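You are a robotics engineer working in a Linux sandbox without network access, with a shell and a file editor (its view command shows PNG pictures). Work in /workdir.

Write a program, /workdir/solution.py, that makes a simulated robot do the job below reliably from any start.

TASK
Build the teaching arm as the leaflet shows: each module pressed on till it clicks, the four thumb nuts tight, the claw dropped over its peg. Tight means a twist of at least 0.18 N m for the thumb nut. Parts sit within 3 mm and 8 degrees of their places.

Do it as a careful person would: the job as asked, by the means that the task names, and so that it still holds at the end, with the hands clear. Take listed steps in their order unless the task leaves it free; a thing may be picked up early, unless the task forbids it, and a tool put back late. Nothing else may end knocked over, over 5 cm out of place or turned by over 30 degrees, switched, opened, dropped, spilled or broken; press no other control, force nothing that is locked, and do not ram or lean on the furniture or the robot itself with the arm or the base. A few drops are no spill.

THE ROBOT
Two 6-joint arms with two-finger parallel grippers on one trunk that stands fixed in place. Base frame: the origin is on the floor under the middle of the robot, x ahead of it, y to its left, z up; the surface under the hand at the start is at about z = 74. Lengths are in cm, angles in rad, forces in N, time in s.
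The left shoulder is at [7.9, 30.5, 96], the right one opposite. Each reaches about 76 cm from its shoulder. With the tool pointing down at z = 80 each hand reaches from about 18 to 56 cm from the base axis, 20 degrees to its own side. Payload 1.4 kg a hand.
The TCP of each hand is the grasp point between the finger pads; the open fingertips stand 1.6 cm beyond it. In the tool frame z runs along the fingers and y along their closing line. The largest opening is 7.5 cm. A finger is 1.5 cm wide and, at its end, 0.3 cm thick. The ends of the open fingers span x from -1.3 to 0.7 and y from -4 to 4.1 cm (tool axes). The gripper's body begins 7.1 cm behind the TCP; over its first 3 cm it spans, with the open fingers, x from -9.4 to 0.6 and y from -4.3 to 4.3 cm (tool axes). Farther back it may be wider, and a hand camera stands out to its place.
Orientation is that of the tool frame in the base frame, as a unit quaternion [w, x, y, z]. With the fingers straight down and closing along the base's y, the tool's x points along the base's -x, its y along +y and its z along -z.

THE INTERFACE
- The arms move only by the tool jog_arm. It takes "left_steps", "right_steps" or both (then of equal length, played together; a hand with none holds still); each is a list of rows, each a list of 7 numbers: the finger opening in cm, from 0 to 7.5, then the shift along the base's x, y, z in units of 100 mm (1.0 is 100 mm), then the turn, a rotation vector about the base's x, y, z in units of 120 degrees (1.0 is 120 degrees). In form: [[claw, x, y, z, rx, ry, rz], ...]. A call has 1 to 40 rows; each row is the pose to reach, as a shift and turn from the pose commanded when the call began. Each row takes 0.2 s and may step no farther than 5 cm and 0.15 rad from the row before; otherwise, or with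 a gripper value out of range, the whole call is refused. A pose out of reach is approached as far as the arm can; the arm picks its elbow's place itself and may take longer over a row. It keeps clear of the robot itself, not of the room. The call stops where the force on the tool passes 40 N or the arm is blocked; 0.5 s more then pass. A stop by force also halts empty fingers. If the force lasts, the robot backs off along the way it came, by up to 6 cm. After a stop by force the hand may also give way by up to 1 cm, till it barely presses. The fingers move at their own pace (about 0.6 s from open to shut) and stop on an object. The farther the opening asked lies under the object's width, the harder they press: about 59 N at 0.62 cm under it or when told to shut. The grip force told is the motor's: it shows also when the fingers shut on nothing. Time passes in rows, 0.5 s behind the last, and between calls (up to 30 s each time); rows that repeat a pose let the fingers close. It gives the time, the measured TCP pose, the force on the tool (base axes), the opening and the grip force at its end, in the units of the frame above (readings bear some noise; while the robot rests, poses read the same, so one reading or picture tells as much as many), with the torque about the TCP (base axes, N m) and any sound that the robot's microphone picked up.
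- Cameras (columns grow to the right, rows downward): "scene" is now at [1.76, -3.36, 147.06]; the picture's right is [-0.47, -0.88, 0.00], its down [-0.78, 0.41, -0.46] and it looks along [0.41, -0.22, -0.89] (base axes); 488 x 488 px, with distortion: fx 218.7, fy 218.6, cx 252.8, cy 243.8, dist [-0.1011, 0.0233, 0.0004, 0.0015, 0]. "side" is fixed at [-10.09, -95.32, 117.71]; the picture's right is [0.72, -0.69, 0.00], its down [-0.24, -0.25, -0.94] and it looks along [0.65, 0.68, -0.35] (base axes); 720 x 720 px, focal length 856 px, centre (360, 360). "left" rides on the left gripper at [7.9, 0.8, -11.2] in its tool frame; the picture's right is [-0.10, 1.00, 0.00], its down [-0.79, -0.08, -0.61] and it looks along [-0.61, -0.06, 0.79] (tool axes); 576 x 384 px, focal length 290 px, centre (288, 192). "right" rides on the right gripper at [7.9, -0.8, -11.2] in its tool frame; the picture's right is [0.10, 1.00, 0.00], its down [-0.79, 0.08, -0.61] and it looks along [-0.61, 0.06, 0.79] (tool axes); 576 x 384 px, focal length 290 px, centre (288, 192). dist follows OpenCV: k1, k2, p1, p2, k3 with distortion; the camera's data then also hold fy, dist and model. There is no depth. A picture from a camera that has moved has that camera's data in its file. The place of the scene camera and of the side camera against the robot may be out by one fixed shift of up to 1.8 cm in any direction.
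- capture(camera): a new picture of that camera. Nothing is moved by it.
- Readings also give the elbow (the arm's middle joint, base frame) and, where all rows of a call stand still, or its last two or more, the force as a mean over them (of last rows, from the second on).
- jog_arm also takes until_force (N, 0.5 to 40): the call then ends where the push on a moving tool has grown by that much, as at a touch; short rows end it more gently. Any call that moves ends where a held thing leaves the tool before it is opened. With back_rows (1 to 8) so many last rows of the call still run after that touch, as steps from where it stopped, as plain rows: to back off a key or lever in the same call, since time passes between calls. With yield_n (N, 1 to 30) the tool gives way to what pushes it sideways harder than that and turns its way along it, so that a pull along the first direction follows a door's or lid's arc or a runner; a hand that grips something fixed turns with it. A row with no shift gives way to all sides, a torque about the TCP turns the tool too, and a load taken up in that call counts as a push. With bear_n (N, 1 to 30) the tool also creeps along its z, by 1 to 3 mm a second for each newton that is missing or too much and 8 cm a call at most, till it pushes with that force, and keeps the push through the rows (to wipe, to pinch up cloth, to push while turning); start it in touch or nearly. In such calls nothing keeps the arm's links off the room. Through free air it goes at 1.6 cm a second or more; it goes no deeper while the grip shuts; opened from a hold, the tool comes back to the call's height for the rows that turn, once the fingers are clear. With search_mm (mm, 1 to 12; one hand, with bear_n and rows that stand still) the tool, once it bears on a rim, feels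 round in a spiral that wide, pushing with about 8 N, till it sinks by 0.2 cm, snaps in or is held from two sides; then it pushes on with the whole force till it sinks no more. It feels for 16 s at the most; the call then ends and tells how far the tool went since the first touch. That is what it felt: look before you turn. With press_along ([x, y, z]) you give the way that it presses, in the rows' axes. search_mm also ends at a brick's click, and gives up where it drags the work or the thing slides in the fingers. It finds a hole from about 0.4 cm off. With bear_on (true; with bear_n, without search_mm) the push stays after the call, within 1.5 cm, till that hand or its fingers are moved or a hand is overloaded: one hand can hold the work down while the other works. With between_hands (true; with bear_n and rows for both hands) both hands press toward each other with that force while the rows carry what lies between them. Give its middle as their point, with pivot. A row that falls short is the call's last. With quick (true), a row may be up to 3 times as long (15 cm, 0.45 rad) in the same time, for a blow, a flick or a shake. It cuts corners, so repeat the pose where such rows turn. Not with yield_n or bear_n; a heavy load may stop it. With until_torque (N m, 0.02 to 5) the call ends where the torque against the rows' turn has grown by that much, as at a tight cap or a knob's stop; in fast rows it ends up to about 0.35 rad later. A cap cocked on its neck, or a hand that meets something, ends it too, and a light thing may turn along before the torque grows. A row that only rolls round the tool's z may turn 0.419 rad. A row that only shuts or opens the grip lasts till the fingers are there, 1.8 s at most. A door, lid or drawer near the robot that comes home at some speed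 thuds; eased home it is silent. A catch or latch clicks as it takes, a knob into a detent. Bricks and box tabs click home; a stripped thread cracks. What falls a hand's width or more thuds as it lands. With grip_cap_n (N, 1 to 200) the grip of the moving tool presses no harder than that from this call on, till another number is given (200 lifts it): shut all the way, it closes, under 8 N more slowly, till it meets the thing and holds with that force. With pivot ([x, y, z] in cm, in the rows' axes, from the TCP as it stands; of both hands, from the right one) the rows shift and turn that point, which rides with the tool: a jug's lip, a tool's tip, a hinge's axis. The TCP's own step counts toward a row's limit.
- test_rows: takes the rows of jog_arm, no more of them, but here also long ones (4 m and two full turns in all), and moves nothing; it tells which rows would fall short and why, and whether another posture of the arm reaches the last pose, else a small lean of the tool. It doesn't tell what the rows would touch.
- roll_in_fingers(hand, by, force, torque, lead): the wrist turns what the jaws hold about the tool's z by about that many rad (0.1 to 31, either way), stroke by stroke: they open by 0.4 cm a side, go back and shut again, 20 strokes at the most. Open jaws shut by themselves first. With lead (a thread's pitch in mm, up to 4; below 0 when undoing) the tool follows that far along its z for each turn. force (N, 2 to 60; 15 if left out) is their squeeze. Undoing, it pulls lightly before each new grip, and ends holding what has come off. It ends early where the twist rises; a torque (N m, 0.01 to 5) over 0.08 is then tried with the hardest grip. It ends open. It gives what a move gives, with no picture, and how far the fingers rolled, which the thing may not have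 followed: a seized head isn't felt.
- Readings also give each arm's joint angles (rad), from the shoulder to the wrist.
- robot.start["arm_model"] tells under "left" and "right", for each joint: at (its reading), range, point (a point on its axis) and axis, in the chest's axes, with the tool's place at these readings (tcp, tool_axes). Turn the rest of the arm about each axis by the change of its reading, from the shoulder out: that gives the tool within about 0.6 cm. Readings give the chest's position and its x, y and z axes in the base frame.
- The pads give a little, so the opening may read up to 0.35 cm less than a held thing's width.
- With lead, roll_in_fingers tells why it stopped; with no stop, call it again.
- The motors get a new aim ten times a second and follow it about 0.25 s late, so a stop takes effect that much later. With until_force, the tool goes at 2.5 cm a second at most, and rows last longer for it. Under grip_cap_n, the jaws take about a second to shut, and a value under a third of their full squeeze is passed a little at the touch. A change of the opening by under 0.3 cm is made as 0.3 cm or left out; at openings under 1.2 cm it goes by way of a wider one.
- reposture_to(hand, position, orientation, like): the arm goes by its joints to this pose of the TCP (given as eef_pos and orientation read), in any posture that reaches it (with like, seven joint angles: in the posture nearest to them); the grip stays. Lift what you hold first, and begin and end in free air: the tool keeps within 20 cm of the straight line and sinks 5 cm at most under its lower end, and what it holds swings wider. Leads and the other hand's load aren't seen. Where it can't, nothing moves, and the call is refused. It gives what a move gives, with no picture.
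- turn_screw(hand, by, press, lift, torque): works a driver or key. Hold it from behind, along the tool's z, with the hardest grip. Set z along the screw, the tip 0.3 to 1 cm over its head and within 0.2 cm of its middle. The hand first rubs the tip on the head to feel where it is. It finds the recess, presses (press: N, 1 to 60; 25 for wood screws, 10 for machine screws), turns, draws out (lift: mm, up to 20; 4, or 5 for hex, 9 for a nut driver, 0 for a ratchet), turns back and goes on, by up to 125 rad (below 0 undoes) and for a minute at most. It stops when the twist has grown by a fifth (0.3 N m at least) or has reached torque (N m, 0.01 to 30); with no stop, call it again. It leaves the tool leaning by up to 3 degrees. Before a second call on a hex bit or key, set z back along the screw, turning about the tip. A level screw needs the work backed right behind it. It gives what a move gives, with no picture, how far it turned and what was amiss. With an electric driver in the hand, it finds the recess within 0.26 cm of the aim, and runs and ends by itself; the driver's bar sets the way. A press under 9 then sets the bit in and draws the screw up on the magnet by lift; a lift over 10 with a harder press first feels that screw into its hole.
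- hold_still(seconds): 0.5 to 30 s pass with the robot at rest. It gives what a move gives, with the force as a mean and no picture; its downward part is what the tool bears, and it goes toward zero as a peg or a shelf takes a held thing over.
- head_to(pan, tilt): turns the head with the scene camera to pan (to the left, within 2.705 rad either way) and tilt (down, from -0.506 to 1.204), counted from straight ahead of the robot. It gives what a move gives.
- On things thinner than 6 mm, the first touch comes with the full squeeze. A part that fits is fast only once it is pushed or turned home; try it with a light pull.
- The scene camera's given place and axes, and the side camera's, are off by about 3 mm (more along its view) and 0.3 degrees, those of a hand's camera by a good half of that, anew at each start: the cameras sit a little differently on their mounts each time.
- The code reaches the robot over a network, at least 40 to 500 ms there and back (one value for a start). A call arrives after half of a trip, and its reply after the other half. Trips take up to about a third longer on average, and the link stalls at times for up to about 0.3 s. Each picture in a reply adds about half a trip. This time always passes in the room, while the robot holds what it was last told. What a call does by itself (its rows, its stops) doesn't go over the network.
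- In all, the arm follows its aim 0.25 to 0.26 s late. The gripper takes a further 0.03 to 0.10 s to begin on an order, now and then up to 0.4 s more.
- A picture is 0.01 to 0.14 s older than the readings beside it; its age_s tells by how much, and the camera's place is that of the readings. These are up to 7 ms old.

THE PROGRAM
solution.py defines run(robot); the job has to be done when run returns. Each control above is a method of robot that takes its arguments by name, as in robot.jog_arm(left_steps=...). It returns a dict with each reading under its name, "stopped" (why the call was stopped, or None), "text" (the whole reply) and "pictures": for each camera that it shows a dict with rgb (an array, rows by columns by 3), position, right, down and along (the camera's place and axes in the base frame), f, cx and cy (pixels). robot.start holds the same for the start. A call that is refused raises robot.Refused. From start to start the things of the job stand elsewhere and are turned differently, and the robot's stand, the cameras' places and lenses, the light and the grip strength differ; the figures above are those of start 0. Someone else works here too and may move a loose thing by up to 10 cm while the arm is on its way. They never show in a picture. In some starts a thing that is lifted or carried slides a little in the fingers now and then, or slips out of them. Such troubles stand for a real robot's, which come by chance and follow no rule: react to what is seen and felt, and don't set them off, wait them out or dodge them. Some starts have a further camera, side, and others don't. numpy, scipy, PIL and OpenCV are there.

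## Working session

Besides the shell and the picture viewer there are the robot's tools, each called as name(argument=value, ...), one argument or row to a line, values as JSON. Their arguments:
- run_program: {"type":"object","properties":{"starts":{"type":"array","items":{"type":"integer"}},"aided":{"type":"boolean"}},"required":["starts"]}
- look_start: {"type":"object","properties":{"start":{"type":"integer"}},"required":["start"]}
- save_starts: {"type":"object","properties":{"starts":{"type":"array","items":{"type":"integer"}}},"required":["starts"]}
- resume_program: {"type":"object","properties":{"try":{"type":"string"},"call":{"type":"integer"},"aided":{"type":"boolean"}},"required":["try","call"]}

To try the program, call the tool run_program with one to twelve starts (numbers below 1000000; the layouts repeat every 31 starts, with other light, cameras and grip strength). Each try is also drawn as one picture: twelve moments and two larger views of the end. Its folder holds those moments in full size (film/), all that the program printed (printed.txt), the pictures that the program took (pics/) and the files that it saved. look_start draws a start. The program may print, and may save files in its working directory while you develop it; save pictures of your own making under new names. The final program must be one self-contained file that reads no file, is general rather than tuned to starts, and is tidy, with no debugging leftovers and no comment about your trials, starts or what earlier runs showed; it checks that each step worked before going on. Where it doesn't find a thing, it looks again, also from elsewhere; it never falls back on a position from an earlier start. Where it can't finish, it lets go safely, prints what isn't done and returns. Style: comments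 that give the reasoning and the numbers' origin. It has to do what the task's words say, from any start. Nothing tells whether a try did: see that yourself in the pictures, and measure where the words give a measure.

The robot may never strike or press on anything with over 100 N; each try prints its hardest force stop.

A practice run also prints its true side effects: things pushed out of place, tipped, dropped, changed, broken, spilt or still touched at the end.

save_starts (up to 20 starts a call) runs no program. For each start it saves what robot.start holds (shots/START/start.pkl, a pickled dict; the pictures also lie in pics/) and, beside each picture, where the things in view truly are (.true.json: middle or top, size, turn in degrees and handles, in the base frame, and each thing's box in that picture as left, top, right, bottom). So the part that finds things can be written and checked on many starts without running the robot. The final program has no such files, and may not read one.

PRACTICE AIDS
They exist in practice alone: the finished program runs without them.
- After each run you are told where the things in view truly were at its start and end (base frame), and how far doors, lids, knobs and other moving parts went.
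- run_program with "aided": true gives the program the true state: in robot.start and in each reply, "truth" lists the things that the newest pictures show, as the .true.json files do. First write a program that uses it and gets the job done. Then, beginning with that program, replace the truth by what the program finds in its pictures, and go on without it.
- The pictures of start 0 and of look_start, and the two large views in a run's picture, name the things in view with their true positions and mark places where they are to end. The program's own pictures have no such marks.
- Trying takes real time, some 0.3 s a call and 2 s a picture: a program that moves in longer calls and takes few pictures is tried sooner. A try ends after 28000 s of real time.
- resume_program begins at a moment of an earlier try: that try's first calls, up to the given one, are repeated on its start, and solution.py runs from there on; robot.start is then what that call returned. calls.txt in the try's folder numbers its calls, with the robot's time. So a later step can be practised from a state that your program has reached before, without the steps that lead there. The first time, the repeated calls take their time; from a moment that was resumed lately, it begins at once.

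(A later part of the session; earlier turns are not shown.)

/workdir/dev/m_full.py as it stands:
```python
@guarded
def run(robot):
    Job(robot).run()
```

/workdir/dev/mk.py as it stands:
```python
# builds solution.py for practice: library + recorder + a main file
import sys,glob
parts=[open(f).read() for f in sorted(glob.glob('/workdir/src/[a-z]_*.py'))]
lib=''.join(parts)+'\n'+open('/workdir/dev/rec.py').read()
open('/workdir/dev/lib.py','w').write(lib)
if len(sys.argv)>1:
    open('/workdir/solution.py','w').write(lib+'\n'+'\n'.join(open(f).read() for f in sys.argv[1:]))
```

```bash
cd /workdir; for s in 171 178; do awk '/===== strokes nut 1/{f=1} /===== nut 2/{f=0} f' runs/030_start$s/log.txt | grep -v "look" | tail -32 | sed 's/base \[.*//' | cut -c1-150; echo; done
```

```text
[277 558s]   prove 40 [0.   0.13 0.25 0.36 0.29 0.29 0.16 0.2  0.21] 30.3
[279 560s]   nut 0.11 F [-2.6  2.4  1.7] off (0.11 0.01 0.06|-0.5 0.1 0.4) 
[280 567s]   turned tq [-0.06  0.15  0.11] grip 20.9 2.46 F [-4.6 -0.7  0.4] off (0.06 0.05 -0.03|-0.3 -0.6 0.7)
[282 570s]   nut 0.10 F [-6.3  4.2  0.8] off (-0.03 0.08 -0.07|-0.2 0.1 0.2) 
[283 574s]   turned tq [-0.04  0.11  0.08] grip 19.2 2.46 F [-6.5  0.1  0.3] off (0.03 0.16 -0.05|0.2 -0.4 0.9)
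[285 577s]   nut 0.07 F [-7.9  4.4  0.4] off (-0.06 0.10 -0.09|-0.1 -0.1 0.1) 
[286 582s]   turned tq [0.06 0.17 0.07] grip 19.6 2.42 F [ 3.6 -1.4  1.6] off (0.10 0.13 -0.00|-0.1 0.1 0.5)
[288 585s]   nut 0.05 F [-6.   3.6  1.2] off (-0.07 0.01 0.11|0.0 -0.2 0.1) 
[289 590s]   turned tq [-0.08  0.15  0.1 ] grip 20.0 2.42 F [-9.   1.7  0.8] off (0.09 0.11 0.00|-0.4 0.2 0.8)
[291 593s]   nut 0.03 F [-3.2  3.2  1.2] off (0.05 -0.03 0.05|-0.1 0.0 0.1) 
[292 597s]    HEARD None stopped in row 8 (left hand): the torque grew by the amount asked; the commanded pose is now the measured one
[292 597s]   stopped at 1 tq [ 0.   -0.05 -0.19] grip 20.7 2.42 F [-0.3  0.7  0.1]
[294 599s]   nut 0.00 F [-6.7  3.3  1. ] off (0.11 -0.02 0.14|-0.1 -0.0 1.7) 
[295 602s]   turned tq [-0.01 -0.04  0.47] grip 40.6 2.46 F [ 4.8 -4.1  0.2] off (-0.15 0.21 -0.21|-0.8 0.6 2.2)
[296 603s]   prove 48 [0.   0.47 0.55] 41.3
[298 605s]   nut 0.00 F [ 4.9 -1.3 -1.4] off (-2.45 1.21 1.92|-0.9 0.8 2.7) 
[302 611s]   nut 0.00 F [-0.7  0.   0.8] off (0.09 -0.16 -0.00|-0.1 -0.0 -0.1) 
[303 614s]   turned tq [-0.23  0.02  0.28] grip 39.8 2.46 F [-0.4 -0.4  2. ] off (-0.04 0.18 -0.15|-0.8 0.3 1.1)
[310 621s]   prove 48 [0.   0.28 0.25 0.26 0.25 0.23 0.28 0.29 0.26] 39.1
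[312 624s]   nut 0.01 F [ 7.1 -2.2 -1.3] off (-1.69 2.25 1.97|-0.4 -0.2 1.7) 
[316 631s]   nut 0.00 F [-5.3  3.6  0.5] off (-0.37 0.26 -0.23|0.8 1.7 0.2) 
[318 633s]   nut 0.01 F [ 3.3 -2.2 -0.8] off (-0.18 0.16 -0.39|0.5 1.0 0.2) 
[320 635s]   nut 0.01 F [ 8.8 -5.5 -2. ] off (-0.04 0.07 -0.25|0.0 0.2 0.1) 
[321 638s]    HEARD None stopped in row 6 (left hand): the torque grew by the amount asked; the commanded pose is now the measured one
[321 638s]   stopped at 20 tq [ 0.07  0.   -0.15] grip 18.9 2.42 F [-5.6  3.4  0.3]
[323 640s]   nut 0.00 F [ 2.3 -1.7  0.2] off (0.10 0.02 0.13|-0.2 -0.3 1.6) 
[324 643s]   turned tq [0.14 0.13 0.5 ] grip 42.8 2.46 F [ 6.6 -5.4 -0.3] off (0.21 -0.02 0.15|-1.3 -0.4 2.7)
[325 644s]   prove 56 [0.   0.5  0.36] 42.4
[327 646s]   nut 0.02 F [ 6.  -1.9 -2. ] off (-2.31 1.06 2.31|-0.5 -0.1 2.4) 
[331 652s]   nut 0.00 F [-7.5  4.   1.1] off (-0.17 -0.21 -0.02|0.4 0.2 -0.3) 
[332 655s]   turned tq [0.12 0.09 0.62] grip 47.5 2.46 F [ 5.  -3.5  1.3] off (0.07 0.16 0.01|-1.1 0.2 2.1)
[333 656s]   prove 56 [0.   0.62 0.47] 47.0

[283 600s]   turned tq [-0.02  0.13  0.12] grip 25.7 2.4 F [-8.5  0.2 -0.4] off (0.11 0.06 -0.03|-0.4 0.1 0.8)
[285 603s]   nut 0.20 F [-8.4  5.4  1.2] off (-0.02 -0.04 0.08|-0.2 0.0 -0.1) 
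[286 608s]   turned tq [-0.03  0.18  0.08] grip 26.7 2.43 F [-8.9  1.5  0.1] off (0.08 0.07 -0.02|-0.5 0.2 0.8)
[288 611s]   nut 0.18 F [-8.4  5.7  0.4] off (-0.04 0.06 0.03|-0.3 -0.0 0.0) 
[289 616s]   turned tq [-0.07  0.14  0.08] grip 27.4 2.46 F [-2.9 -0.7  0.1] off (0.09 0.07 0.04|-0.4 0.1 0.8)
[291 619s]   nut 0.15 F [-8.2  6.3  0.7] off (0.07 -0.00 0.05|0.2 -0.3 -0.1) 
[292 625s]    HEARD None stopped in row 11 (left hand): the torque grew by the amount asked; the commanded pose is now the measured one
[292 625s]   stopped at -31 tq [ 0.06 -0.19 -0.11] grip 25.8 2.4 F [ 5.9 -2.1  2.5]
[294 627s]   nut 0.11 F [-7.5  3.8  1.4] off (0.11 -0.10 -0.02|-0.2 0.5 2.1) 
[295 630s]   turned tq [-0.03 -0.1   0.38] grip 43.4 2.46 F [ 3.5 -3.7 -0.2] off (-0.16 0.14 -0.34|-0.8 0.6 2.3)
[296 632s]   prove 40 [0.   0.38 0.41] 43.7
[299 636s]   nut 0.13 F [ 6.6 -2.8 -0.7] off (-2.03 1.08 2.50|-1.0 0.7 0.5) 
[303 643s]   nut 0.12 F [-6.8  3.9  1.2] off (-0.12 -0.14 -0.10|0.1 0.0 -0.0) 
[304 646s]   turned tq [0.01 0.19 0.1 ] grip 36.1 2.4 F [ 4.4 -2.2  3. ] off (0.08 0.13 0.10|-0.3 -0.0 0.1)
[306 648s]   prove 40 [0.   0.1  0.12 0.07] 35.9
[308 651s]   nut 0.11 F [ 6.7 -3.4 -0.5] off (-2.23 1.44 2.04|0.5 0.7 -0.0) 
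[312 659s]   nut 0.13 F [-8.8  6.2  1. ] off (0.21 0.01 0.09|-0.6 -0.2 -0.0) 
[313 664s]   turned tq [-0.07  0.15  0.07] grip 27.1 2.46 F [-9.6  0.1  0.6] off (0.18 -0.08 0.04|-0.4 0.1 0.7)
[315 667s]   nut 0.10 F [-8.9  6.4  0.6] off (0.06 -0.08 0.03|-0.2 0.0 -0.1) 
[316 672s]   turned tq [0.02 0.03 0.09] grip 26.6 2.43 F [-9.9  1.9 -0.4] off (0.06 0.04 -0.05|0.0 0.5 0.7)
[318 675s]   nut 0.08 F [-8.6  6.9 -0.4] off (0.01 0.06 0.12|-0.1 0.2 -0.0) 
[319 680s]   turned tq [-0.07  0.17  0.11] grip 21.6 2.43 F [-9.8  1.6 -0.7] off (0.06 0.07 -0.04|-0.1 0.9 0.9)
[321 683s]   nut 0.04 F [-9.   6.1  1.3] off (0.00 -0.05 -0.07|-0.1 -0.1 0.0) 
[322 689s]    HEARD None stopped in row 10 (left hand): the torque grew by the amount asked; the commanded pose is now the measured one
[322 689s]   stopped at -29 tq [ 0.01 -0.04 -0.14] grip 25.6 2.43 F [ 5.8 -1.5  2.6]
[324 691s]   nut 0.02 F [-7.   3.4  1.2] off (0.17 -0.08 -0.09|0.2 0.1 1.9) 
[325 694s]   turned tq [ 0.1  -0.01  0.61] grip 44.4 2.46 F [ 7.7 -7.2 -0.3] off (-0.03 0.13 -0.34|-1.1 0.6 2.7)
[326 695s]   prove 40 [0.   0.61 0.54] 44.5
[329 700s]   nut 0.04 F [ 6.2 -2.3 -2.1] off (-2.47 1.20 2.51|-1.4 0.9 0.9) 
[333 706s]   nut 0.03 F [-4.9  3.2  1. ] off (-0.03 -0.26 -0.14|0.1 0.0 -0.6) 
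[334 710s]   turned tq [0.06 0.06 0.2 ] grip 32.0 2.43 F [ 8.3 -4.7 -1.4] off (0.21 0.04 -0.04|-0.6 -0.4 0.6)
[337 713s]   prove 40 [0.   0.2  0.31 0.54 0.47] 32.8
```

```bash
cd /workdir/dev; python mk.py m_full.py; cp -r ../src ../old/src_033
```

```text
(no output)
```

run_program(
  starts=[189,196,197,199,203,204,205,208,210,211,214,215],
)

```text
start 189: the program ran to its end; ended at 1545 s after 923 calls; force stops 0; side effects: none; picture: runs/033_start189/film.png
truly, at the start (base frame, cm): arm base middle [51.2, -6.2, 77.2], turned -93.0 degrees; battery pack middle [40.7, -25.5, 74.9], turned -50.0 degrees; spacer middle [50.9, 37.5, 76.7], turned -84.0 degrees; spacer middle [51.4, 32.5, 76.7], turned -84.0 degrees; spacer middle [51.9, 27.6, 76.7], turned -84.0 degrees; spacer middle [52.4, 22.6, 76.7], turned -84.0 degrees; deck plate middle [61.2, 15.5, 75.7], turned -91.0 degrees; claw middle [70.0, -38.2, 75.1], turned -61.0 degrees; control board middle [36.3, -35.5, 75.2], turned -70.0 degrees; radio module middle [42.8, -38.2, 75.0], turned -94.0 degrees; base servo middle [48.3, 10.0, 76.6], turned -112.0 degrees; thumb nut middle [45.3, 37.0, 75.4], turned -84.0 degrees; thumb nut middle [45.8, 32.0, 75.4], turned -84.0 degrees; thumb nut middle [46.3, 27.0, 75.4], turned -84.0 degrees; thumb nut middle [46.8, 22.0, 75.4], turned -84.0 degrees; turret disc middle [54.2, -26.1, 75.1], turned -77.0 degrees
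truly, at the end (base frame, cm): arm base middle [51.1, -6.1, 77.2], turned -93.0 degrees; battery pack middle [47.0, -12.7, 76.3], turned -93.0 degrees; spacer middle [47.5, -6.2, 77.3], turned -137.0 degrees; spacer middle [47.9, 2.7, 77.3], turned -123.0 degrees; spacer middle [54.7, -6.5, 77.3], turned -108.0 degrees; spacer middle [55.1, 2.5, 77.3], turned -108.0 degrees; deck plate middle [51.3, -1.9, 79.5], turned -93.0 degrees; claw middle [50.7, -11.7, 94.7], turned -94.0 degrees; control board middle [53.8, -13.0, 76.6], turned -93.0 degrees; radio module middle [53.7, -14.4, 78.1], turned -93.0 degrees; base servo middle [51.3, -1.9, 78.1], turned -93.0 degrees; thumb nut middle [47.5, -6.2, 80.4], turned -130.0 degrees; thumb nut middle [47.9, 2.8, 80.4], turned -112.0 degrees; thumb nut middle [54.7, -6.5, 80.4], turned -113.0 degrees; thumb nut middle [55.1, 2.4, 80.4], turned -98.0 degrees; turret disc middle [51.3, -1.9, 81.0], turned -93.0 degrees
deck: it does not go home
The teaching arm is built.

start 196: the program ran to its end; ended at 1327 s after 764 calls; force stops 0; side effects: none; picture: runs/033_start196/film.png
truly, at the start (base frame, cm): arm base middle [50.5, -4.2, 77.2], turned -89.0 degrees; battery pack middle [42.6, -25.1, 74.9], turned -45.0 degrees; spacer middle [47.2, 36.4, 76.7], turned -84.0 degrees; spacer middle [47.8, 31.5, 76.7], turned -84.0 degrees; spacer middle [48.3, 26.5, 76.7], turned -84.0 degrees; spacer middle [48.9, 21.5, 76.7], turned -84.0 degrees; deck plate middle [59.1, 15.5, 75.7], turned -88.0 degrees; claw middle [62.7, -33.1, 75.1], turned -70.0 degrees; control board middle [47.4, -34.6, 75.2], turned -94.0 degrees; radio module middle [51.1, -42.0, 75.0], turned -60.0 degrees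; base servo middle [41.5, 10.9, 76.6], turned -85.0 degrees; thumb nut middle [41.6, 35.8, 75.4], turned -84.0 degrees; thumb nut middle [42.2, 30.8, 75.4], turned -84.0 degrees; thumb nut middle [42.7, 25.9, 75.4], turned -84.0 degrees; thumb nut middle [43.3, 20.9, 75.4], turned -84.0 degrees; turret disc middle [51.6, -22.2, 75.1], turned -124.0 degrees
truly, at the end (base frame, cm): arm base middle [50.5, -4.0, 77.2], turned -89.0 degrees; battery pack middle [46.8, -10.8, 76.3], turned -89.0 degrees; spacer middle [46.9, -4.4, 77.3], turned -134.0 degrees; spacer middle [46.8, 4.6, 77.3], turned -119.0 degrees; spacer middle [54.2, -4.2, 77.3], turned -104.0 degrees; spacer middle [53.9, 4.8, 77.3], turned -104.0 degrees; deck plate middle [50.4, 0.2, 79.5], turned -89.0 degrees; claw middle [50.4, -9.7, 94.7], turned -90.0 degrees; control board middle [53.6, -10.7, 76.6], turned -89.0 degrees; radio module middle [53.7, -12.1, 78.1], turned -89.0 degrees; base servo middle [50.4, 0.2, 78.1], turned -89.0 degrees; thumb nut middle [46.9, -4.4, 80.4], turned -128.0 degrees; thumb nut middle [46.7, 4.6, 80.4], turned -108.0 degrees; thumb nut middle [54.1, -4.2, 80.4], turned -119.0 degrees; thumb nut middle [53.9, 4.8, 80.4], turned -97.0 degrees; turret disc middle [50.4, 0.2, 81.0], turned -89.0 degrees
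disc: it lies elsewhere than thought
The teaching arm is built.

start 197: the program ran to its end; ended at 1196 s after 650 calls; force stops 0; side effects: none; picture: runs/033_start197/film.png
truly, at the start (base frame, cm): arm base middle [48.8, -27.8, 77.2], turned -86.0 degrees; battery pack middle [43.7, -46.8, 74.9], turned -59.0 degrees; spacer middle [45.1, 16.8, 76.7], turned -68.0 degrees; spacer middle [46.9, 12.2, 76.7], turned -68.0 degrees; spacer middle [48.8, 7.5, 76.7], turned -68.0 degrees; spacer middle [50.6, 2.9, 76.7], turned -68.0 degrees; deck plate middle [60.8, -1.4, 75.7], turned -89.0 degrees; claw middle [62.1, -61.7, 75.1], turned -96.0 degrees; control board middle [34.2, -53.4, 75.2], turned -118.0 degrees; radio module middle [58.0, -52.9, 75.0], turned -65.0 degrees; base servo middle [33.9, -20.6, 76.6], turned -78.0 degrees; thumb nut middle [39.9, 14.8, 75.4], turned -68.0 degrees; thumb nut middle [41.7, 10.1, 75.4], turned -68.0 degrees; thumb nut middle [43.6, 5.5, 75.4], turned -68.0 degrees; thumb nut middle [45.4, 0.8, 75.4], turned -68.0 degrees; turret disc middle [54.2, -44.1, 75.1], turned -93.0 degrees
truly, at the end (base frame, cm): arm base middle [48.8, -27.7, 77.2], turned -86.0 degrees; battery pack middle [45.5, -34.7, 76.3], turned -86.0 degrees; spacer middle [45.3, -28.3, 77.3], turned -116.0 degrees; spacer middle [44.6, -19.3, 77.3], turned -105.0 degrees; spacer middle [52.5, -27.8, 77.3], turned -98.0 degrees; spacer middle [51.8, -18.8, 77.3], turned -101.0 degrees; deck plate middle [48.5, -23.5, 79.5], turned -86.0 degrees; claw middle [49.1, -33.3, 94.7], turned -87.0 degrees; control board middle [52.3, -34.3, 76.6], turned -86.0 degrees; radio module middle [52.4, -35.7, 78.1], turned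 -86.0 degrees; base servo middle [48.5, -23.5, 78.1], turned -86.0 degrees; thumb nut middle [45.3, -28.3, 80.4], turned -129.0 degrees; thumb nut middle [44.6, -19.3, 80.4], turned -99.0 degrees; thumb nut middle [52.4, -27.8, 80.4], turned -119.0 degrees; thumb nut middle [51.8, -18.8, 80.4], turned -97.0 degrees; turret disc middle [48.5, -23.5, 81.0], turned -85.0 degrees
board: it lies elsewhere than thought
The teaching arm is built.

start 199: the program ran to its end; ended at 1317 s after 733 calls; force stops 0; side effects: none; picture: runs/033_start199/film.png
truly, at the start (base frame, cm): arm base middle [51.8, 3.5, 77.2], turned -90.0 degrees; battery pack middle [38.0, -11.1, 74.9], turned -79.0 degrees; spacer middle [44.3, 43.7, 76.7], turned -108.0 degrees; spacer middle [42.7, 39.0, 76.7], turned -108.0 degrees; spacer middle [41.2, 34.2, 76.7], turned -108.0 degrees; spacer middle [39.6, 29.5, 76.7], turned -108.0 degrees; deck plate middle [56.5, 23.1, 75.7], turned -105.0 degrees; claw middle [62.3, -27.6, 75.1], turned -93.0 degrees; control board middle [42.8, -20.3, 75.2], turned -87.0 degrees; radio module middle [35.7, -28.7, 75.0], turned -60.0 degrees; base servo middle [39.3, 11.6, 76.6], turned -62.0 degrees; thumb nut middle [39.0, 45.5, 75.4], turned -108.0 degrees; thumb nut middle [37.4, 40.8, 75.4], turned -108.0 degrees; thumb nut middle [35.9, 36.0, 75.4], turned -108.0 degrees; thumb nut middle [34.3, 31.3, 75.4], turned -108.0 degrees; turret disc middle [51.5, -19.0, 75.1], turned -80.0 degrees
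truly, at the end (base frame, cm): arm base middle [51.8, 3.6, 77.2], turned -91.0 degrees; battery pack middle [48.0, -3.2, 76.3], turned -91.0 degrees; spacer middle [48.2, 3.4, 77.3], turned -166.0 degrees; spacer middle [48.4, 12.4, 77.3], turned -136.0 degrees; spacer middle [55.5, 3.3, 77.3], turned -151.0 degrees; spacer middle [55.5, 12.3, 77.3], turned -121.0 degrees; deck plate middle [51.9, 7.8, 79.5], turned -91.0 degrees; claw middle [51.8, -2.1, 94.7], turned -91.0 degrees; control board middle [54.8, -3.2, 76.6], turned -91.0 degrees; radio module middle [54.7, -4.6, 78.1], turned -91.0 degrees; base servo middle [51.9, 7.8, 78.1], turned -90.0 degrees; thumb nut middle [48.2, 3.4, 80.4], turned -157.0 degrees; thumb nut middle [48.3, 12.4, 80.4], turned -156.0 degrees; thumb nut middle [55.4, 3.3, 80.4], turned -140.0 degrees; thumb nut middle [55.5, 12.3, 80.4], turned -143.0 degrees; turret disc middle [51.9, 7.8, 81.0], turned -90.0 degrees
The teaching arm is built.

start 203: the program ran to its end; ended at 1640 s after 849 calls; force stops 0; side effects: none; picture: runs/033_start203/film.png
truly, at the start (base frame, cm): arm base middle [55.6, -2.7, 77.2], turned -87.0 degrees; battery pack middle [41.6, -12.6, 74.9], turned -53.0 degrees; spacer middle [49.2, 40.5, 76.7], turned -85.0 degrees; spacer middle [49.6, 35.5, 76.7], turned -85.0 degrees; spacer middle [50.0, 30.5, 76.7], turned -85.0 degrees; spacer middle [50.4, 25.5, 76.7], turned -85.0 degrees; deck plate middle [60.5, 18.9, 75.7], turned -107.0 degrees; claw middle [67.5, -33.3, 75.1], turned -86.0 degrees; control board middle [47.0, -21.0, 75.2], turned -69.0 degrees; radio module middle [44.1, -27.2, 75.0], turned -116.0 degrees; base servo middle [45.1, 8.4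, 76.6], turned -83.0 degrees; thumb nut middle [43.6, 40.0, 75.4], turned -85.0 degrees; thumb nut middle [44.0, 35.1, 75.4], turned -85.0 degrees; thumb nut middle [44.4, 30.1, 75.4], turned -85.0 degrees; thumb nut middle [44.8, 25.1, 75.4], turned -85.0 degrees; turret disc middle [57.3, -19.6, 75.1], turned -98.0 degrees
truly, at the end (base frame, cm): arm base middle [55.6, -2.6, 77.2], turned -87.0 degrees; battery pack middle [52.2, -9.5, 76.3], turned -87.0 degrees; spacer middle [52.0, -3.1, 77.3], turned -147.0 degrees; spacer middle [51.5, 5.9, 77.3], turned -117.0 degrees; spacer middle [59.2, -2.7, 77.3], turned -117.0 degrees; spacer middle [58.7, 6.2, 77.3], turned -92.0 degrees; deck plate middle [55.4, 1.6, 79.5], turned -87.0 degrees; claw middle [55.5, -8.2, 94.7], turned -90.0 degrees; control board middle [58.9, -9.2, 76.6], turned -87.0 degrees; radio module middle [59.0, -10.6, 78.1], turned -88.0 degrees; base servo middle [55.4, 1.6, 78.1], turned -87.0 degrees; thumb nut middle [52.0, -3.1, 80.4], turned -141.0 degrees; thumb nut middle [51.6, 5.9, 80.4], turned -108.0 degrees; thumb nut middle [59.2, -2.7, 80.4], turned -135.0 degrees; thumb nut middle [58.8, 6.3, 80.4], turned -93.0 degrees; turret disc middle [55.4, 1.6, 81.0], turned -87.0 degrees
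deck: it does not go home
disc: it lies elsewhere than thought
The teaching arm is built.

start 204: the program ran to its end; ended at 1741 s after 809 calls; force stops 0; side effects: none; picture: runs/033_start204/film.png
truly, at the start (base frame, cm): arm base middle [49.6, -0.6, 77.2], turned -85.0 degrees; battery pack middle [35.9, -8.3, 74.9], turned -106.0 degrees; spacer middle [36.4, 40.9, 76.7], turned -64.0 degrees; spacer middle [38.6, 36.5, 76.7], turned -64.0 degrees; spacer middle [40.8, 32.0, 76.7], turned -64.0 degrees; spacer middle [43.1, 27.5, 76.7], turned -64.0 degrees; deck plate middle [55.7, 21.9, 75.7], turned -85.0 degrees; claw middle [56.3, -27.9, 75.1], turned -109.0 degrees; control board middle [47.5, -27.0, 75.2], turned -77.0 degrees; radio module middle [33.7, -24.8, 75.0], turned -76.0 degrees; base servo middle [36.8, 9.9, 76.6], turned -98.0 degrees; thumb nut middle [31.4, 38.4, 75.4], turned -64.0 degrees; thumb nut middle [33.6, 34.0, 75.4], turned -64.0 degrees; thumb nut middle [35.8, 29.5, 75.4], turned -64.0 degrees; thumb nut middle [38.0, 25.0, 75.4], turned -64.0 degrees; turret disc middle [57.7, -17.0, 75.1], turned -90.0 degrees
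truly, at the end (base frame, cm): arm base middle [49.6, -0.6, 77.2], turned -85.0 degrees; battery pack middle [46.4, -7.7, 76.3], turned -85.0 degrees; spacer middle [46.1, -1.2, 77.3], turned -130.0 degrees; spacer middle [45.2, 7.8, 77.3], turned -99.0 degrees; spacer middle [53.2, -0.5, 77.3], turned -115.0 degrees; spacer middle [52.4, 8.4, 77.3], turned -91.0 degrees; deck plate middle [49.3, 3.7, 79.5], turned -85.0 degrees; claw middle [56.3, -27.9, 75.1], turned -109.0 degrees; control board middle [53.2, -7.1, 76.6], turned -85.0 degrees; radio module middle [53.4, -8.5, 78.1], turned -85.0 degrees; base servo middle [49.3, 3.6, 78.1], turned -85.0 degrees; thumb nut middle [31.5, 38.5, 75.4], turned -64.0 degrees; thumb nut middle [33.7, 34.0, 75.4], turned -64.0 degrees; thumb nut middle [35.9, 29.6, 75.4], turned -63.0 degrees; thumb nut middle [52.5, 8.4, 80.4], turned -55.0 degrees; turret disc middle [57.7, -17.0, 75.1], turned -90.0 degrees
nut 1: stopped in row 8 (left hand): the held thing left the tool; the commanded pose is now the measured one
nut 1: it does not get tight
nut 1: it does not get tight
nut 1: it does not get tight
nut 1: it does not get tight
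Not done: nut 1, nut 2, nut 3, nut 4, disc, shoulder, upper, elbow, forearm, head, claw

start 205: the program ran to its end; ended at 1428 s after 798 calls; force stops 0; side effects: none; picture: runs/033_start205/film.png
truly, at the start (base frame, cm): arm base middle [50.2, 0.5, 77.2], turned -93.0 degrees; battery pack middle [37.6, -10.2, 74.9], turned -64.0 degrees; spacer middle [44.8, 38.4, 76.7], turned -81.0 degrees; spacer middle [45.6, 33.4, 76.7], turned -81.0 degrees; spacer middle [46.4, 28.5, 76.7], turned -81.0 degrees; spacer middle [47.2, 23.6, 76.7], turned -81.0 degrees; deck plate middle [60.8, 23.0, 75.7], turned -90.0 degrees; claw middle [64.3, -33.9, 75.1], turned -111.0 degrees; control board middle [37.6, -19.7, 75.2], turned -100.0 degrees; radio module middle [45.9, -29.3, 75.0], turned -89.0 degrees; base servo middle [35.0, 12.9, 76.6], turned -50.0 degrees; thumb nut middle [39.3, 37.5, 75.4], turned -81.0 degrees; thumb nut middle [40.1, 32.5, 75.4], turned -81.0 degrees; thumb nut middle [40.9, 27.6, 75.4], turned -81.0 degrees; thumb nut middle [41.7, 22.7, 75.4], turned -81.0 degrees; turret disc middle [51.9, -18.2, 75.1], turned -65.0 degrees
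truly, at the end (base frame, cm): arm base middle [50.2, 0.6, 77.2], turned -93.0 degrees; battery pack middle [46.1, -6.0, 76.3], turned -94.0 degrees; spacer middle [46.6, 0.5, 77.3], turned -123.0 degrees; spacer middle [47.1, 9.5, 77.3], turned -108.0 degrees; spacer middle [53.8, 0.1, 77.3], turned -108.0 degrees; spacer middle [54.3, 9.1, 77.3], turned -95.0 degrees; deck plate middle [50.4, 4.8, 79.5], turned -94.0 degrees; claw middle [49.9, -5.1, 94.7], turned -93.0 degrees; control board middle [52.8, -6.4, 76.6], turned -93.0 degrees; radio module middle [52.8, -7.8, 78.1], turned -94.0 degrees; base servo middle [50.4, 4.8, 78.1], turned -93.0 degrees; thumb nut middle [46.6, 0.5, 80.4], turned -122.0 degrees; thumb nut middle [47.1, 9.5, 80.4], turned -114.0 degrees; thumb nut middle [53.8, 0.1, 80.4], turned -98.0 degrees; thumb nut middle [54.3, 9.1, 80.4], turned -131.0 degrees; turret disc middle [50.4, 4.8, 81.0], turned -92.0 degrees
deck: stopped in row 4 (left hand): the held thing left the tool; the commanded pose is now the measured one
nut 1: stopped in row 4 (left hand): the held thing left the tool; the commanded pose is now the measured one
nut 1: it lies elsewhere than thought
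nut 2: stopped in row 1 (right hand): the held thing left the tool; the commanded pose is now the measured one
The teaching arm is built.

start 208: the program ran to its end; ended at 1319 s after 777 calls; force stops 0; side effects: none; picture: runs/033_start208/film.png
truly, at the start (base frame, cm): arm base middle [48.6, 3.4, 77.2], turned -86.0 degrees; battery pack middle [40.1, -15.7, 74.9], turned -95.0 degrees; spacer middle [50.2, 46.3, 76.7], turned -108.0 degrees; spacer middle [48.7, 41.6, 76.7], turned -108.0 degrees; spacer middle [47.1, 36.8, 76.7], turned -108.0 degrees; spacer middle [45.6, 32.0, 76.7], turned -108.0 degrees; deck plate middle [60.0, 26.1, 75.7], turned -90.0 degrees; claw middle [62.3, -30.6, 75.1], turned -61.0 degrees; control board middle [47.0, -23.0, 75.2], turned -84.0 degrees; radio module middle [33.3, -22.4, 75.0], turned -95.0 degrees; base servo middle [34.1, 18.3, 76.6], turned -84.0 degrees; thumb nut middle [44.8, 48.0, 75.4], turned -108.0 degrees; thumb nut middle [43.3, 43.3, 75.4], turned -108.0 degrees; thumb nut middle [41.8, 38.5, 75.4], turned -108.0 degrees; thumb nut middle [40.3, 33.7, 75.4], turned -108.0 degrees; turret disc middle [47.3, -14.7, 75.1], turned -95.0 degrees
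truly, at the end (base frame, cm): arm base middle [48.6, 3.6, 77.2], turned -86.0 degrees; battery pack middle [45.4, -3.5, 76.3], turned -86.0 degrees; spacer middle [45.0, 3.0, 77.3], turned -161.0 degrees; spacer middle [44.4, 12.0, 77.3], turned -146.0 degrees; spacer middle [52.3, 3.6, 77.3], turned -145.0 degrees; spacer middle [51.5, 12.5, 77.3], turned -131.0 degrees; deck plate middle [48.3, 7.8, 79.5], turned -85.0 degrees; claw middle [49.1, -2.0, 94.7], turned -86.0 degrees; control board middle [52.1, -3.0, 76.6], turned -86.0 degrees; radio module middle [52.2, -4.4, 78.1], turned -86.0 degrees; base servo middle [48.3, 7.8, 78.1], turned -86.0 degrees; thumb nut middle [45.0, 3.0, 80.4], turned 170.0 degrees; thumb nut middle [44.4, 12.0, 80.4], turned -138.0 degrees; thumb nut middle [52.2, 3.6, 80.4], turned -162.0 degrees; thumb nut middle [51.5, 12.5, 80.4], turned -135.0 degrees; turret disc middle [48.3, 7.8, 81.0], turned -85.0 degrees
The teaching arm is built.

start 210: the program ran to its end; ended at 384 s after 182 calls; force stops 0; side effects: none; picture: runs/033_start210/film.png
truly, at the start (base frame, cm): arm base middle [48.5, -3.2, 77.2], turned -90.0 degrees; battery pack middle [36.9, -19.1, 74.9], turned -55.0 degrees; spacer middle [52.2, 39.9, 76.7], turned -94.0 degrees; spacer middle [51.8, 34.9, 76.7], turned -94.0 degrees; spacer middle [51.5, 30.0, 76.7], turned -94.0 degrees; spacer middle [51.2, 25.0, 76.7], turned -94.0 degrees; deck plate middle [61.2, 22.9, 75.7], turned -88.0 degrees; claw middle [63.1, -32.0, 75.1], turned -83.0 degrees; control board middle [44.6, -21.3, 75.2], turned -91.0 degrees; radio module middle [47.0, -33.3, 75.0], turned -85.0 degrees; base servo middle [35.3, 12.1, 76.6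], turned -67.0 degrees; thumb nut middle [46.6, 40.3, 75.4], turned -94.0 degrees; thumb nut middle [46.2, 35.3, 75.4], turned -94.0 degrees; thumb nut middle [45.9, 30.3, 75.4], turned -94.0 degrees; thumb nut middle [45.6, 25.3, 75.4], turned -94.0 degrees; turret disc middle [54.6, -19.9, 75.1], turned -116.0 degrees
truly, at the end (base frame, cm): arm base middle [48.5, -3.2, 77.2], turned -90.0 degrees; battery pack middle [44.8, -10.0, 76.3], turned -90.0 degrees; spacer middle [52.2, 39.9, 76.7], turned -94.0 degrees; spacer middle [51.9, 34.9, 76.7], turned -94.0 degrees; spacer middle [52.1, -3.5, 77.3], turned -135.0 degrees; spacer middle [52.0, 5.5, 77.3], turned -121.0 degrees; deck plate middle [61.2, 22.9, 75.7], turned -88.0 degrees; claw middle [63.1, -32.0, 75.1], turned -83.0 degrees; control board middle [51.5, -10.0, 76.6], turned -90.0 degrees; radio module middle [51.5, -11.4, 78.1], turned -90.0 degrees; base servo middle [48.5, 1.0, 78.1], turned -90.0 degrees; thumb nut middle [46.6, 40.2, 75.4], turned -94.0 degrees; thumb nut middle [46.3, 35.2, 75.4], turned -94.0 degrees; thumb nut middle [46.0, 30.2, 75.4], turned -94.0 degrees; thumb nut middle [45.6, 25.2, 75.4], turned -94.0 degrees; turret disc middle [54.6, -19.9, 75.1], turned -116.0 degrees
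spacer 2: the arm cannot reach that far
spacer 2: the spacer 2 is not where it was
spacer 2: it lies toppled over
spacer 2: it lies toppled over
spacer 2: it lies toppled over
Not done: spacer 2, spacer 3, spacer 4, deck, nut 1, nut 2, nut 3, nut 4, disc, shoulder, upper, elbow, forearm, head, claw

start 211: the program ran to its end; ended at 1469 s after 862 calls; force stops 0; side effects: none; picture: runs/033_start211/film.png
truly, at the start (base frame, cm): arm base middle [53.1, -5.6, 77.2], turned -93.0 degrees; battery pack middle [38.4, -15.5, 74.9], turned -98.0 degrees; spacer middle [46.1, 35.3, 76.7], turned -81.0 degrees; spacer middle [46.9, 30.4, 76.7], turned -81.0 degrees; spacer middle [47.7, 25.5, 76.7], turned -81.0 degrees; spacer middle [48.5, 20.5, 76.7], turned -81.0 degrees; deck plate middle [60.2, 16.2, 75.7], turned -86.0 degrees; claw middle [71.7, -35.7, 75.1], turned -79.0 degrees; control board middle [35.1, -33.7, 75.2], turned -61.0 degrees; radio module middle [42.6, -37.9, 75.0], turned -125.0 degrees; base servo middle [42.7, 10.6, 76.6], turned -112.0 degrees; thumb nut middle [40.6, 34.4, 75.4], turned -81.0 degrees; thumb nut middle [41.4, 29.5, 75.4], turned -81.0 degrees; thumb nut middle [42.2, 24.6, 75.4], turned -81.0 degrees; thumb nut middle [43.0, 19.6, 75.4], turned -81.0 degrees; turret disc middle [49.0, -22.0, 75.1], turned -78.0 degrees
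truly, at the end (base frame, cm): arm base middle [53.0, -5.5, 77.2], turned -93.0 degrees; battery pack middle [48.9, -12.0, 76.3], turned -93.0 degrees; spacer middle [49.4, -5.6, 77.3], turned -123.0 degrees; spacer middle [49.9, 3.4, 77.3], turned -107.0 degrees; spacer middle [56.6, -6.0, 77.3], turned -108.0 degrees; spacer middle [57.1, 3.0, 77.3], turned -108.0 degrees; deck plate middle [53.2, -1.3, 79.5], turned -94.0 degrees; claw middle [52.6, -11.1, 94.7], turned -93.0 degrees; control board middle [55.7, -12.4, 76.6], turned -93.0 degrees; radio module middle [55.6, -13.8, 78.1], turned -93.0 degrees; base servo middle [53.2, -1.3, 78.1], turned -93.0 degrees; thumb nut middle [49.4, -5.6, 80.4], turned 167.0 degrees; thumb nut middle [49.9, 3.4, 80.4], turned -95.0 degrees; thumb nut middle [56.6, -5.9, 80.4], turned -157.0 degrees; thumb nut middle [57.0, 3.0, 80.4], turned -107.0 degrees; turret disc middle [53.2, -1.3, 81.0], turned -92.0 degrees
disc: it lies elsewhere than thought
forearm: stopped in row 4 (right hand): the held thing left the tool; the commanded pose is now the measured one
The teaching arm is built.

start 214: the program ran to its end; ended at 1504 s after 752 calls; force stops 0; side effects: none; picture: runs/033_start214/film.png
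truly, at the start (base frame, cm): arm base middle [54.0, -5.5, 77.2], turned -74.0 degrees; battery pack middle [41.6, -25.9, 74.9], turned -64.0 degrees; spacer middle [49.4, 35.1, 76.7], turned -80.0 degrees; spacer middle [50.3, 30.2, 76.7], turned -80.0 degrees; spacer middle [51.1, 25.2, 76.7], turned -80.0 degrees; spacer middle [51.9, 20.3, 76.7], turned -80.0 degrees; deck plate middle [63.7, 18.0, 75.7], turned -75.0 degrees; claw middle [59.3, -38.4, 75.1], turned -91.0 degrees; control board middle [43.7, -37.8, 75.2], turned -96.0 degrees; radio module middle [44.1, -45.9, 75.0], turned -86.0 degrees; base servo middle [42.6, 12.3, 76.6], turned -78.0 degrees; thumb nut middle [43.9, 34.1, 75.4], turned -80.0 degrees; thumb nut middle [44.7, 29.2, 75.4], turned -80.0 degrees; thumb nut middle [45.6, 24.3, 75.4], turned -80.0 degrees; thumb nut middle [46.4, 19.4, 75.4], turned -80.0 degrees; turret disc middle [56.1, -22.9, 75.1], turned -90.0 degrees
truly, at the end (base frame, cm): arm base middle [54.0, -5.3, 77.2], turned -74.0 degrees; battery pack middle [52.1, -12.9, 76.3], turned -74.0 degrees; spacer middle [50.6, -6.6, 77.3], turned -131.0 degrees; spacer middle [48.1, 2.1, 77.3], turned -104.0 degrees; spacer middle [57.5, -4.6, 77.3], turned -104.0 degrees; spacer middle [55.0, 4.1, 77.3], turned -104.0 degrees; deck plate middle [52.8, -1.3, 79.5], turned -74.0 degrees; claw middle [55.8, -10.7, 94.7], turned -72.0 degrees; control board middle [58.7, -11.0, 76.6], turned -74.0 degrees; radio module middle [59.1, -12.4, 78.1], turned -75.0 degrees; base servo middle [52.8, -1.2, 78.1], turned -74.0 degrees; thumb nut middle [50.6, -6.6, 80.4], turned -125.0 degrees; thumb nut middle [48.2, 2.1, 80.4], turned -110.0 degrees; thumb nut middle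 [57.5, -4.6, 80.4], turned -106.0 degrees; thumb nut middle [55.1, 4.1, 80.4], turned -78.0 degrees; turret disc middle [52.8, -1.2, 81.0], turned -73.0 degrees
nut 4: stopped in row 1 (right hand): the held thing left the tool; the commanded pose is now the measured one
head: no hand can take it to its seat
head: no hand can take it to its seat
head: it lies toppled over
head: it lies toppled over
The teaching arm is built.

start 215: the program ran to its end; ended at 1385 s after 844 calls; force stops 0; side effects: none; picture: runs/033_start215/film.png
truly, at the start (base frame, cm): arm base middle [48.6, -5.5, 77.2], turned -91.0 degrees; battery pack middle [41.2, -21.8, 74.9], turned -94.0 degrees; spacer middle [47.1, 37.6, 76.7], turned -78.0 degrees; spacer middle [48.1, 32.7, 76.7], turned -78.0 degrees; spacer middle [49.1, 27.8, 76.7], turned -78.0 degrees; spacer middle [50.2, 22.9, 76.7], turned -78.0 degrees; deck plate middle [63.3, 13.3, 75.7], turned -99.0 degrees; claw middle [63.1, -36.4, 75.1], turned -127.0 degrees; control board middle [33.6, -22.2, 75.2], turned -83.0 degrees; radio module middle [36.3, -30.4, 75.0], turned -126.0 degrees; base servo middle [50.8, 12.1, 76.6], turned -102.0 degrees; thumb nut middle [41.6, 36.4, 75.4], turned -78.0 degrees; thumb nut middle [42.6, 31.5, 75.4], turned -78.0 degrees; thumb nut middle [43.7, 26.6, 75.4], turned -78.0 degrees; thumb nut middle [44.7, 21.8, 75.4], turned -78.0 degrees; turret disc middle [48.0, -24.9, 75.1], turned -74.0 degrees
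truly, at the end (base frame, cm): arm base middle [48.5, -5.3, 77.2], turned -91.0 degrees; battery pack middle [44.7, -12.0, 76.3], turned -91.0 degrees; spacer middle [45.0, -5.6, 77.3], turned -137.0 degrees; spacer middle [45.1, 3.4, 77.3], turned -106.0 degrees; spacer middle [52.1, -5.6, 77.3], turned -129.0 degrees; spacer middle [52.2, 3.3, 77.3], turned -105.0 degrees; deck plate middle [48.6, -1.1, 79.5], turned -91.0 degrees; claw middle [48.3, -10.9, 94.7], turned -92.0 degrees; control board middle [51.4, -12.2, 76.6], turned -91.0 degrees; radio module middle [51.4, -13.6, 78.1], turned -91.0 degrees; base servo middle [48.6, -1.1, 78.1], turned -91.0 degrees; thumb nut middle [44.9, -5.5, 80.4], turned -129.0 degrees; thumb nut middle [45.1, 3.5, 80.4], turned -114.0 degrees; thumb nut middle [52.1, -5.7, 80.4], turned -112.0 degrees; thumb nut middle [52.3, 3.3, 80.4], turned -83.0 degrees; turret disc middle [48.6, -1.1, 81.0], turned -90.0 degrees
board: it lies elsewhere than thought
deck: stopped in row 4 (left hand): the held thing left the tool; the commanded pose is now the measured one
deck: the deck is not where it was
nut 2: it does not go onto its seat
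The teaching arm is built.
```

```bash
cd /workdir; awk '/===== spacer 2/{f=1} f' runs/033_start210/log.txt | grep -v "look" | cut -c1-175 | head -48
```

```text
[110 183s] ===== spacer 2 left 90 30 cost 0.3 3.8 2.8
[112 187s]   approach (2.34 -0.33 -4.11|0.3 -0.1 -0.5) moved (-0.00 -0.01 0.01|-0.0 -0.0 -0.0)
[114 190s]   approach (1.10 -0.05 -1.91|0.1 -0.0 0.1) moved (-0.01 -0.02 0.01|-0.0 -0.0 -0.1)
[115 192s]   gripped 1.29 55.1 [-5.3  0.7  1.5] (-0.11 0.05 -0.06|0.1 -0.1 -0.0)
[117 194s]   lifted (0.03 -0.01 -0.01|-0.0 -0.1 -0.0) 0.71 1.29
[119 200s]   see enter F (0.02 0.32 7.37|0.9 0.1 1.1) F [-6.9  5.7  0.8] aim [0. 0.] ray [ 0.61  0.56 -0.55]
[121 202s]   see enter F (-0.00 -0.08 5.51|-0.3 0.3 -0.3) F [-6.9  4.1 -0.1] aim [0. 0.] ray [ 0.62  0.54 -0.57]
[123 205s]   see enter T (0.03 -0.04 4.64|0.0 -0.0 0.1) F [-1.5  0.7  2. ] aim [0. 0.] ray [ 0.62  0.54 -0.56]
[124 208s]   push 2 [ 0.1 -0.3  6.4] 0 (-0.10 0.02 -0.05|-0.1 0.3 0.1)
[125 208s]    guess spacer 2 0.63 [51.56 -4.32 76.64] 0 -136
[125 208s]    SLID (-0.99 -0.00 -0.82|0.8 -17.9 0.2) None 0.6230040480697264
[125 208s]   see push T (0.30 0.29 1.22|12.2 -13.0 -0.5) F [ 0.1 -0.3  6.4] aim [ 0.02 -0.02] ray [ 0.65  0.57 -0.49]
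[127 213s]   released (-0.01 0.00 0.38|0.0 0.0 -0.0) 0.55 clicks 0
[127 213s] SETBACK spacer 2 the arm cannot reach that far | fit:2495 set_on:2471 run:2033 push:1998 wiggle:2010 rows_for:1045
[127 213s] ===== spacer 2 right 165 25 cost 0.3 3.8 2.8
[130 224s]    guess spacer 2 0.47 [51.47 -3.97 75.61] 0 -135
[130 224s]    find spacer 2 [(0, 7.9)]
[130 224s]    guess spacer 2 0.0 [71.87 47.16 74.02] 0 -60
[130 224s] SETBACK spacer 2 the spacer 2 is not where it was | fit:2495 set_on:2466 pick:2319 confirm:1176
[130 224s] SEEK spacer 2 [51.32 -4.09 75.78]
[132 227s]    guess spacer 2 0.0 [51.87 -3.93 75.68] 0 -131
[132 227s]    find spacer 2 [(0, 2.8), (1, 10.0), (2, 10.0), (3, 10.0), (3, 10.2), (5, 2.7)]
[132 227s]    guess spacer 2 0.0 [63.36 16.04 74.64] 3 4
[132 227s]    guess spacer 2 0.0 [63.48 15.66 74.63] 1 -88
[134 231s]    guess spacer 2 0.0 [51.92 -2.72 76.02] 0 -117
[134 231s]    find spacer 2 [(0, 8.5), (1, 11.2), (2, 11.2), (3, 11.2), (3, 11.2), (5, 8.1)]
[134 231s]    guess spacer 2 0.0 [29.68 15.63 74.69] 3 45
[134 231s]    guess spacer 2 0.12 [29.55 15.55 74.69] 1 -49
[136 236s]    guess spacer 2 0.0 [50.17 -2.89 75.66] 0 -130
[136 236s]    find spacer 2 [(0, 8.1), (2, 12.3), (1, 12.3), (3, 12.4), (4, 12.6), (5, 7.9)]
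[136 236s]    guess spacer 2 0.0 [60.82 32.67 74.73] 4 126
[136 236s]    guess spacer 2 0.0 [60.63 33.27 74.68] 3 -119
[138 240s]    guess spacer 2 0.0 [51.72 -4.08 75.39] 0 -132
[138 240s]    find spacer 2 [(0, 8.6), (2, 11.0), (1, 11.0), (3, 11.0), (3, 11.0), (5, 8.3)]
[138 240s]    guess spacer 2 0.11 [26.3  13.49 74.69] 2 -54
[138 240s]    guess spacer 2 0.12 [29.36 15.69 74.69] 1 -54
[140 244s]    guess spacer 2 0.0 [51.6  -3.8  75.61] 0 -146
[140 244s]    find spacer 2 [(0, 7.3), (2, 13.2), (1, 13.2), (3, 12.6), (3, 13.0), (5, 7.0)]
[140 244s]    guess spacer 2 0.0 [59.81 15.56 74.69] 2 -87
[140 244s]    guess spacer 2 0.0 [63.6  15.77 74.69] 1 -87
[142 247s]    guess spacer 2 0.0 [51.3  -4.15 75.85] 0 -133
[142 247s]    find spacer 2 [(0, 7.6), (2, 9.8), (1, 9.8), (3, 9.8), (3, 9.8), (5, 7.3)]
[142 247s]    guess spacer 2 0.04 [20.66 48.23 74.69] 3 -65
[142 247s]    guess spacer 2 0.04 [17.16 46.7  74.69] 2 -66
[144 251s]    guess spacer 2 0.0 [51.42 -3.57 75.71] 0 -141
[144 251s]    find spacer 2 [(0, 3.4), (2, 9.7), (1, 9.7), (4, 9.9), (4, 9.9), (5, 3.2)]
[144 251s]    guess spacer 2 0.43 [58.35 15.97 74.69] 4 88
[144 251s]    guess spacer 2 0.43 [58.41 16.02 74.69] 4 -92
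```

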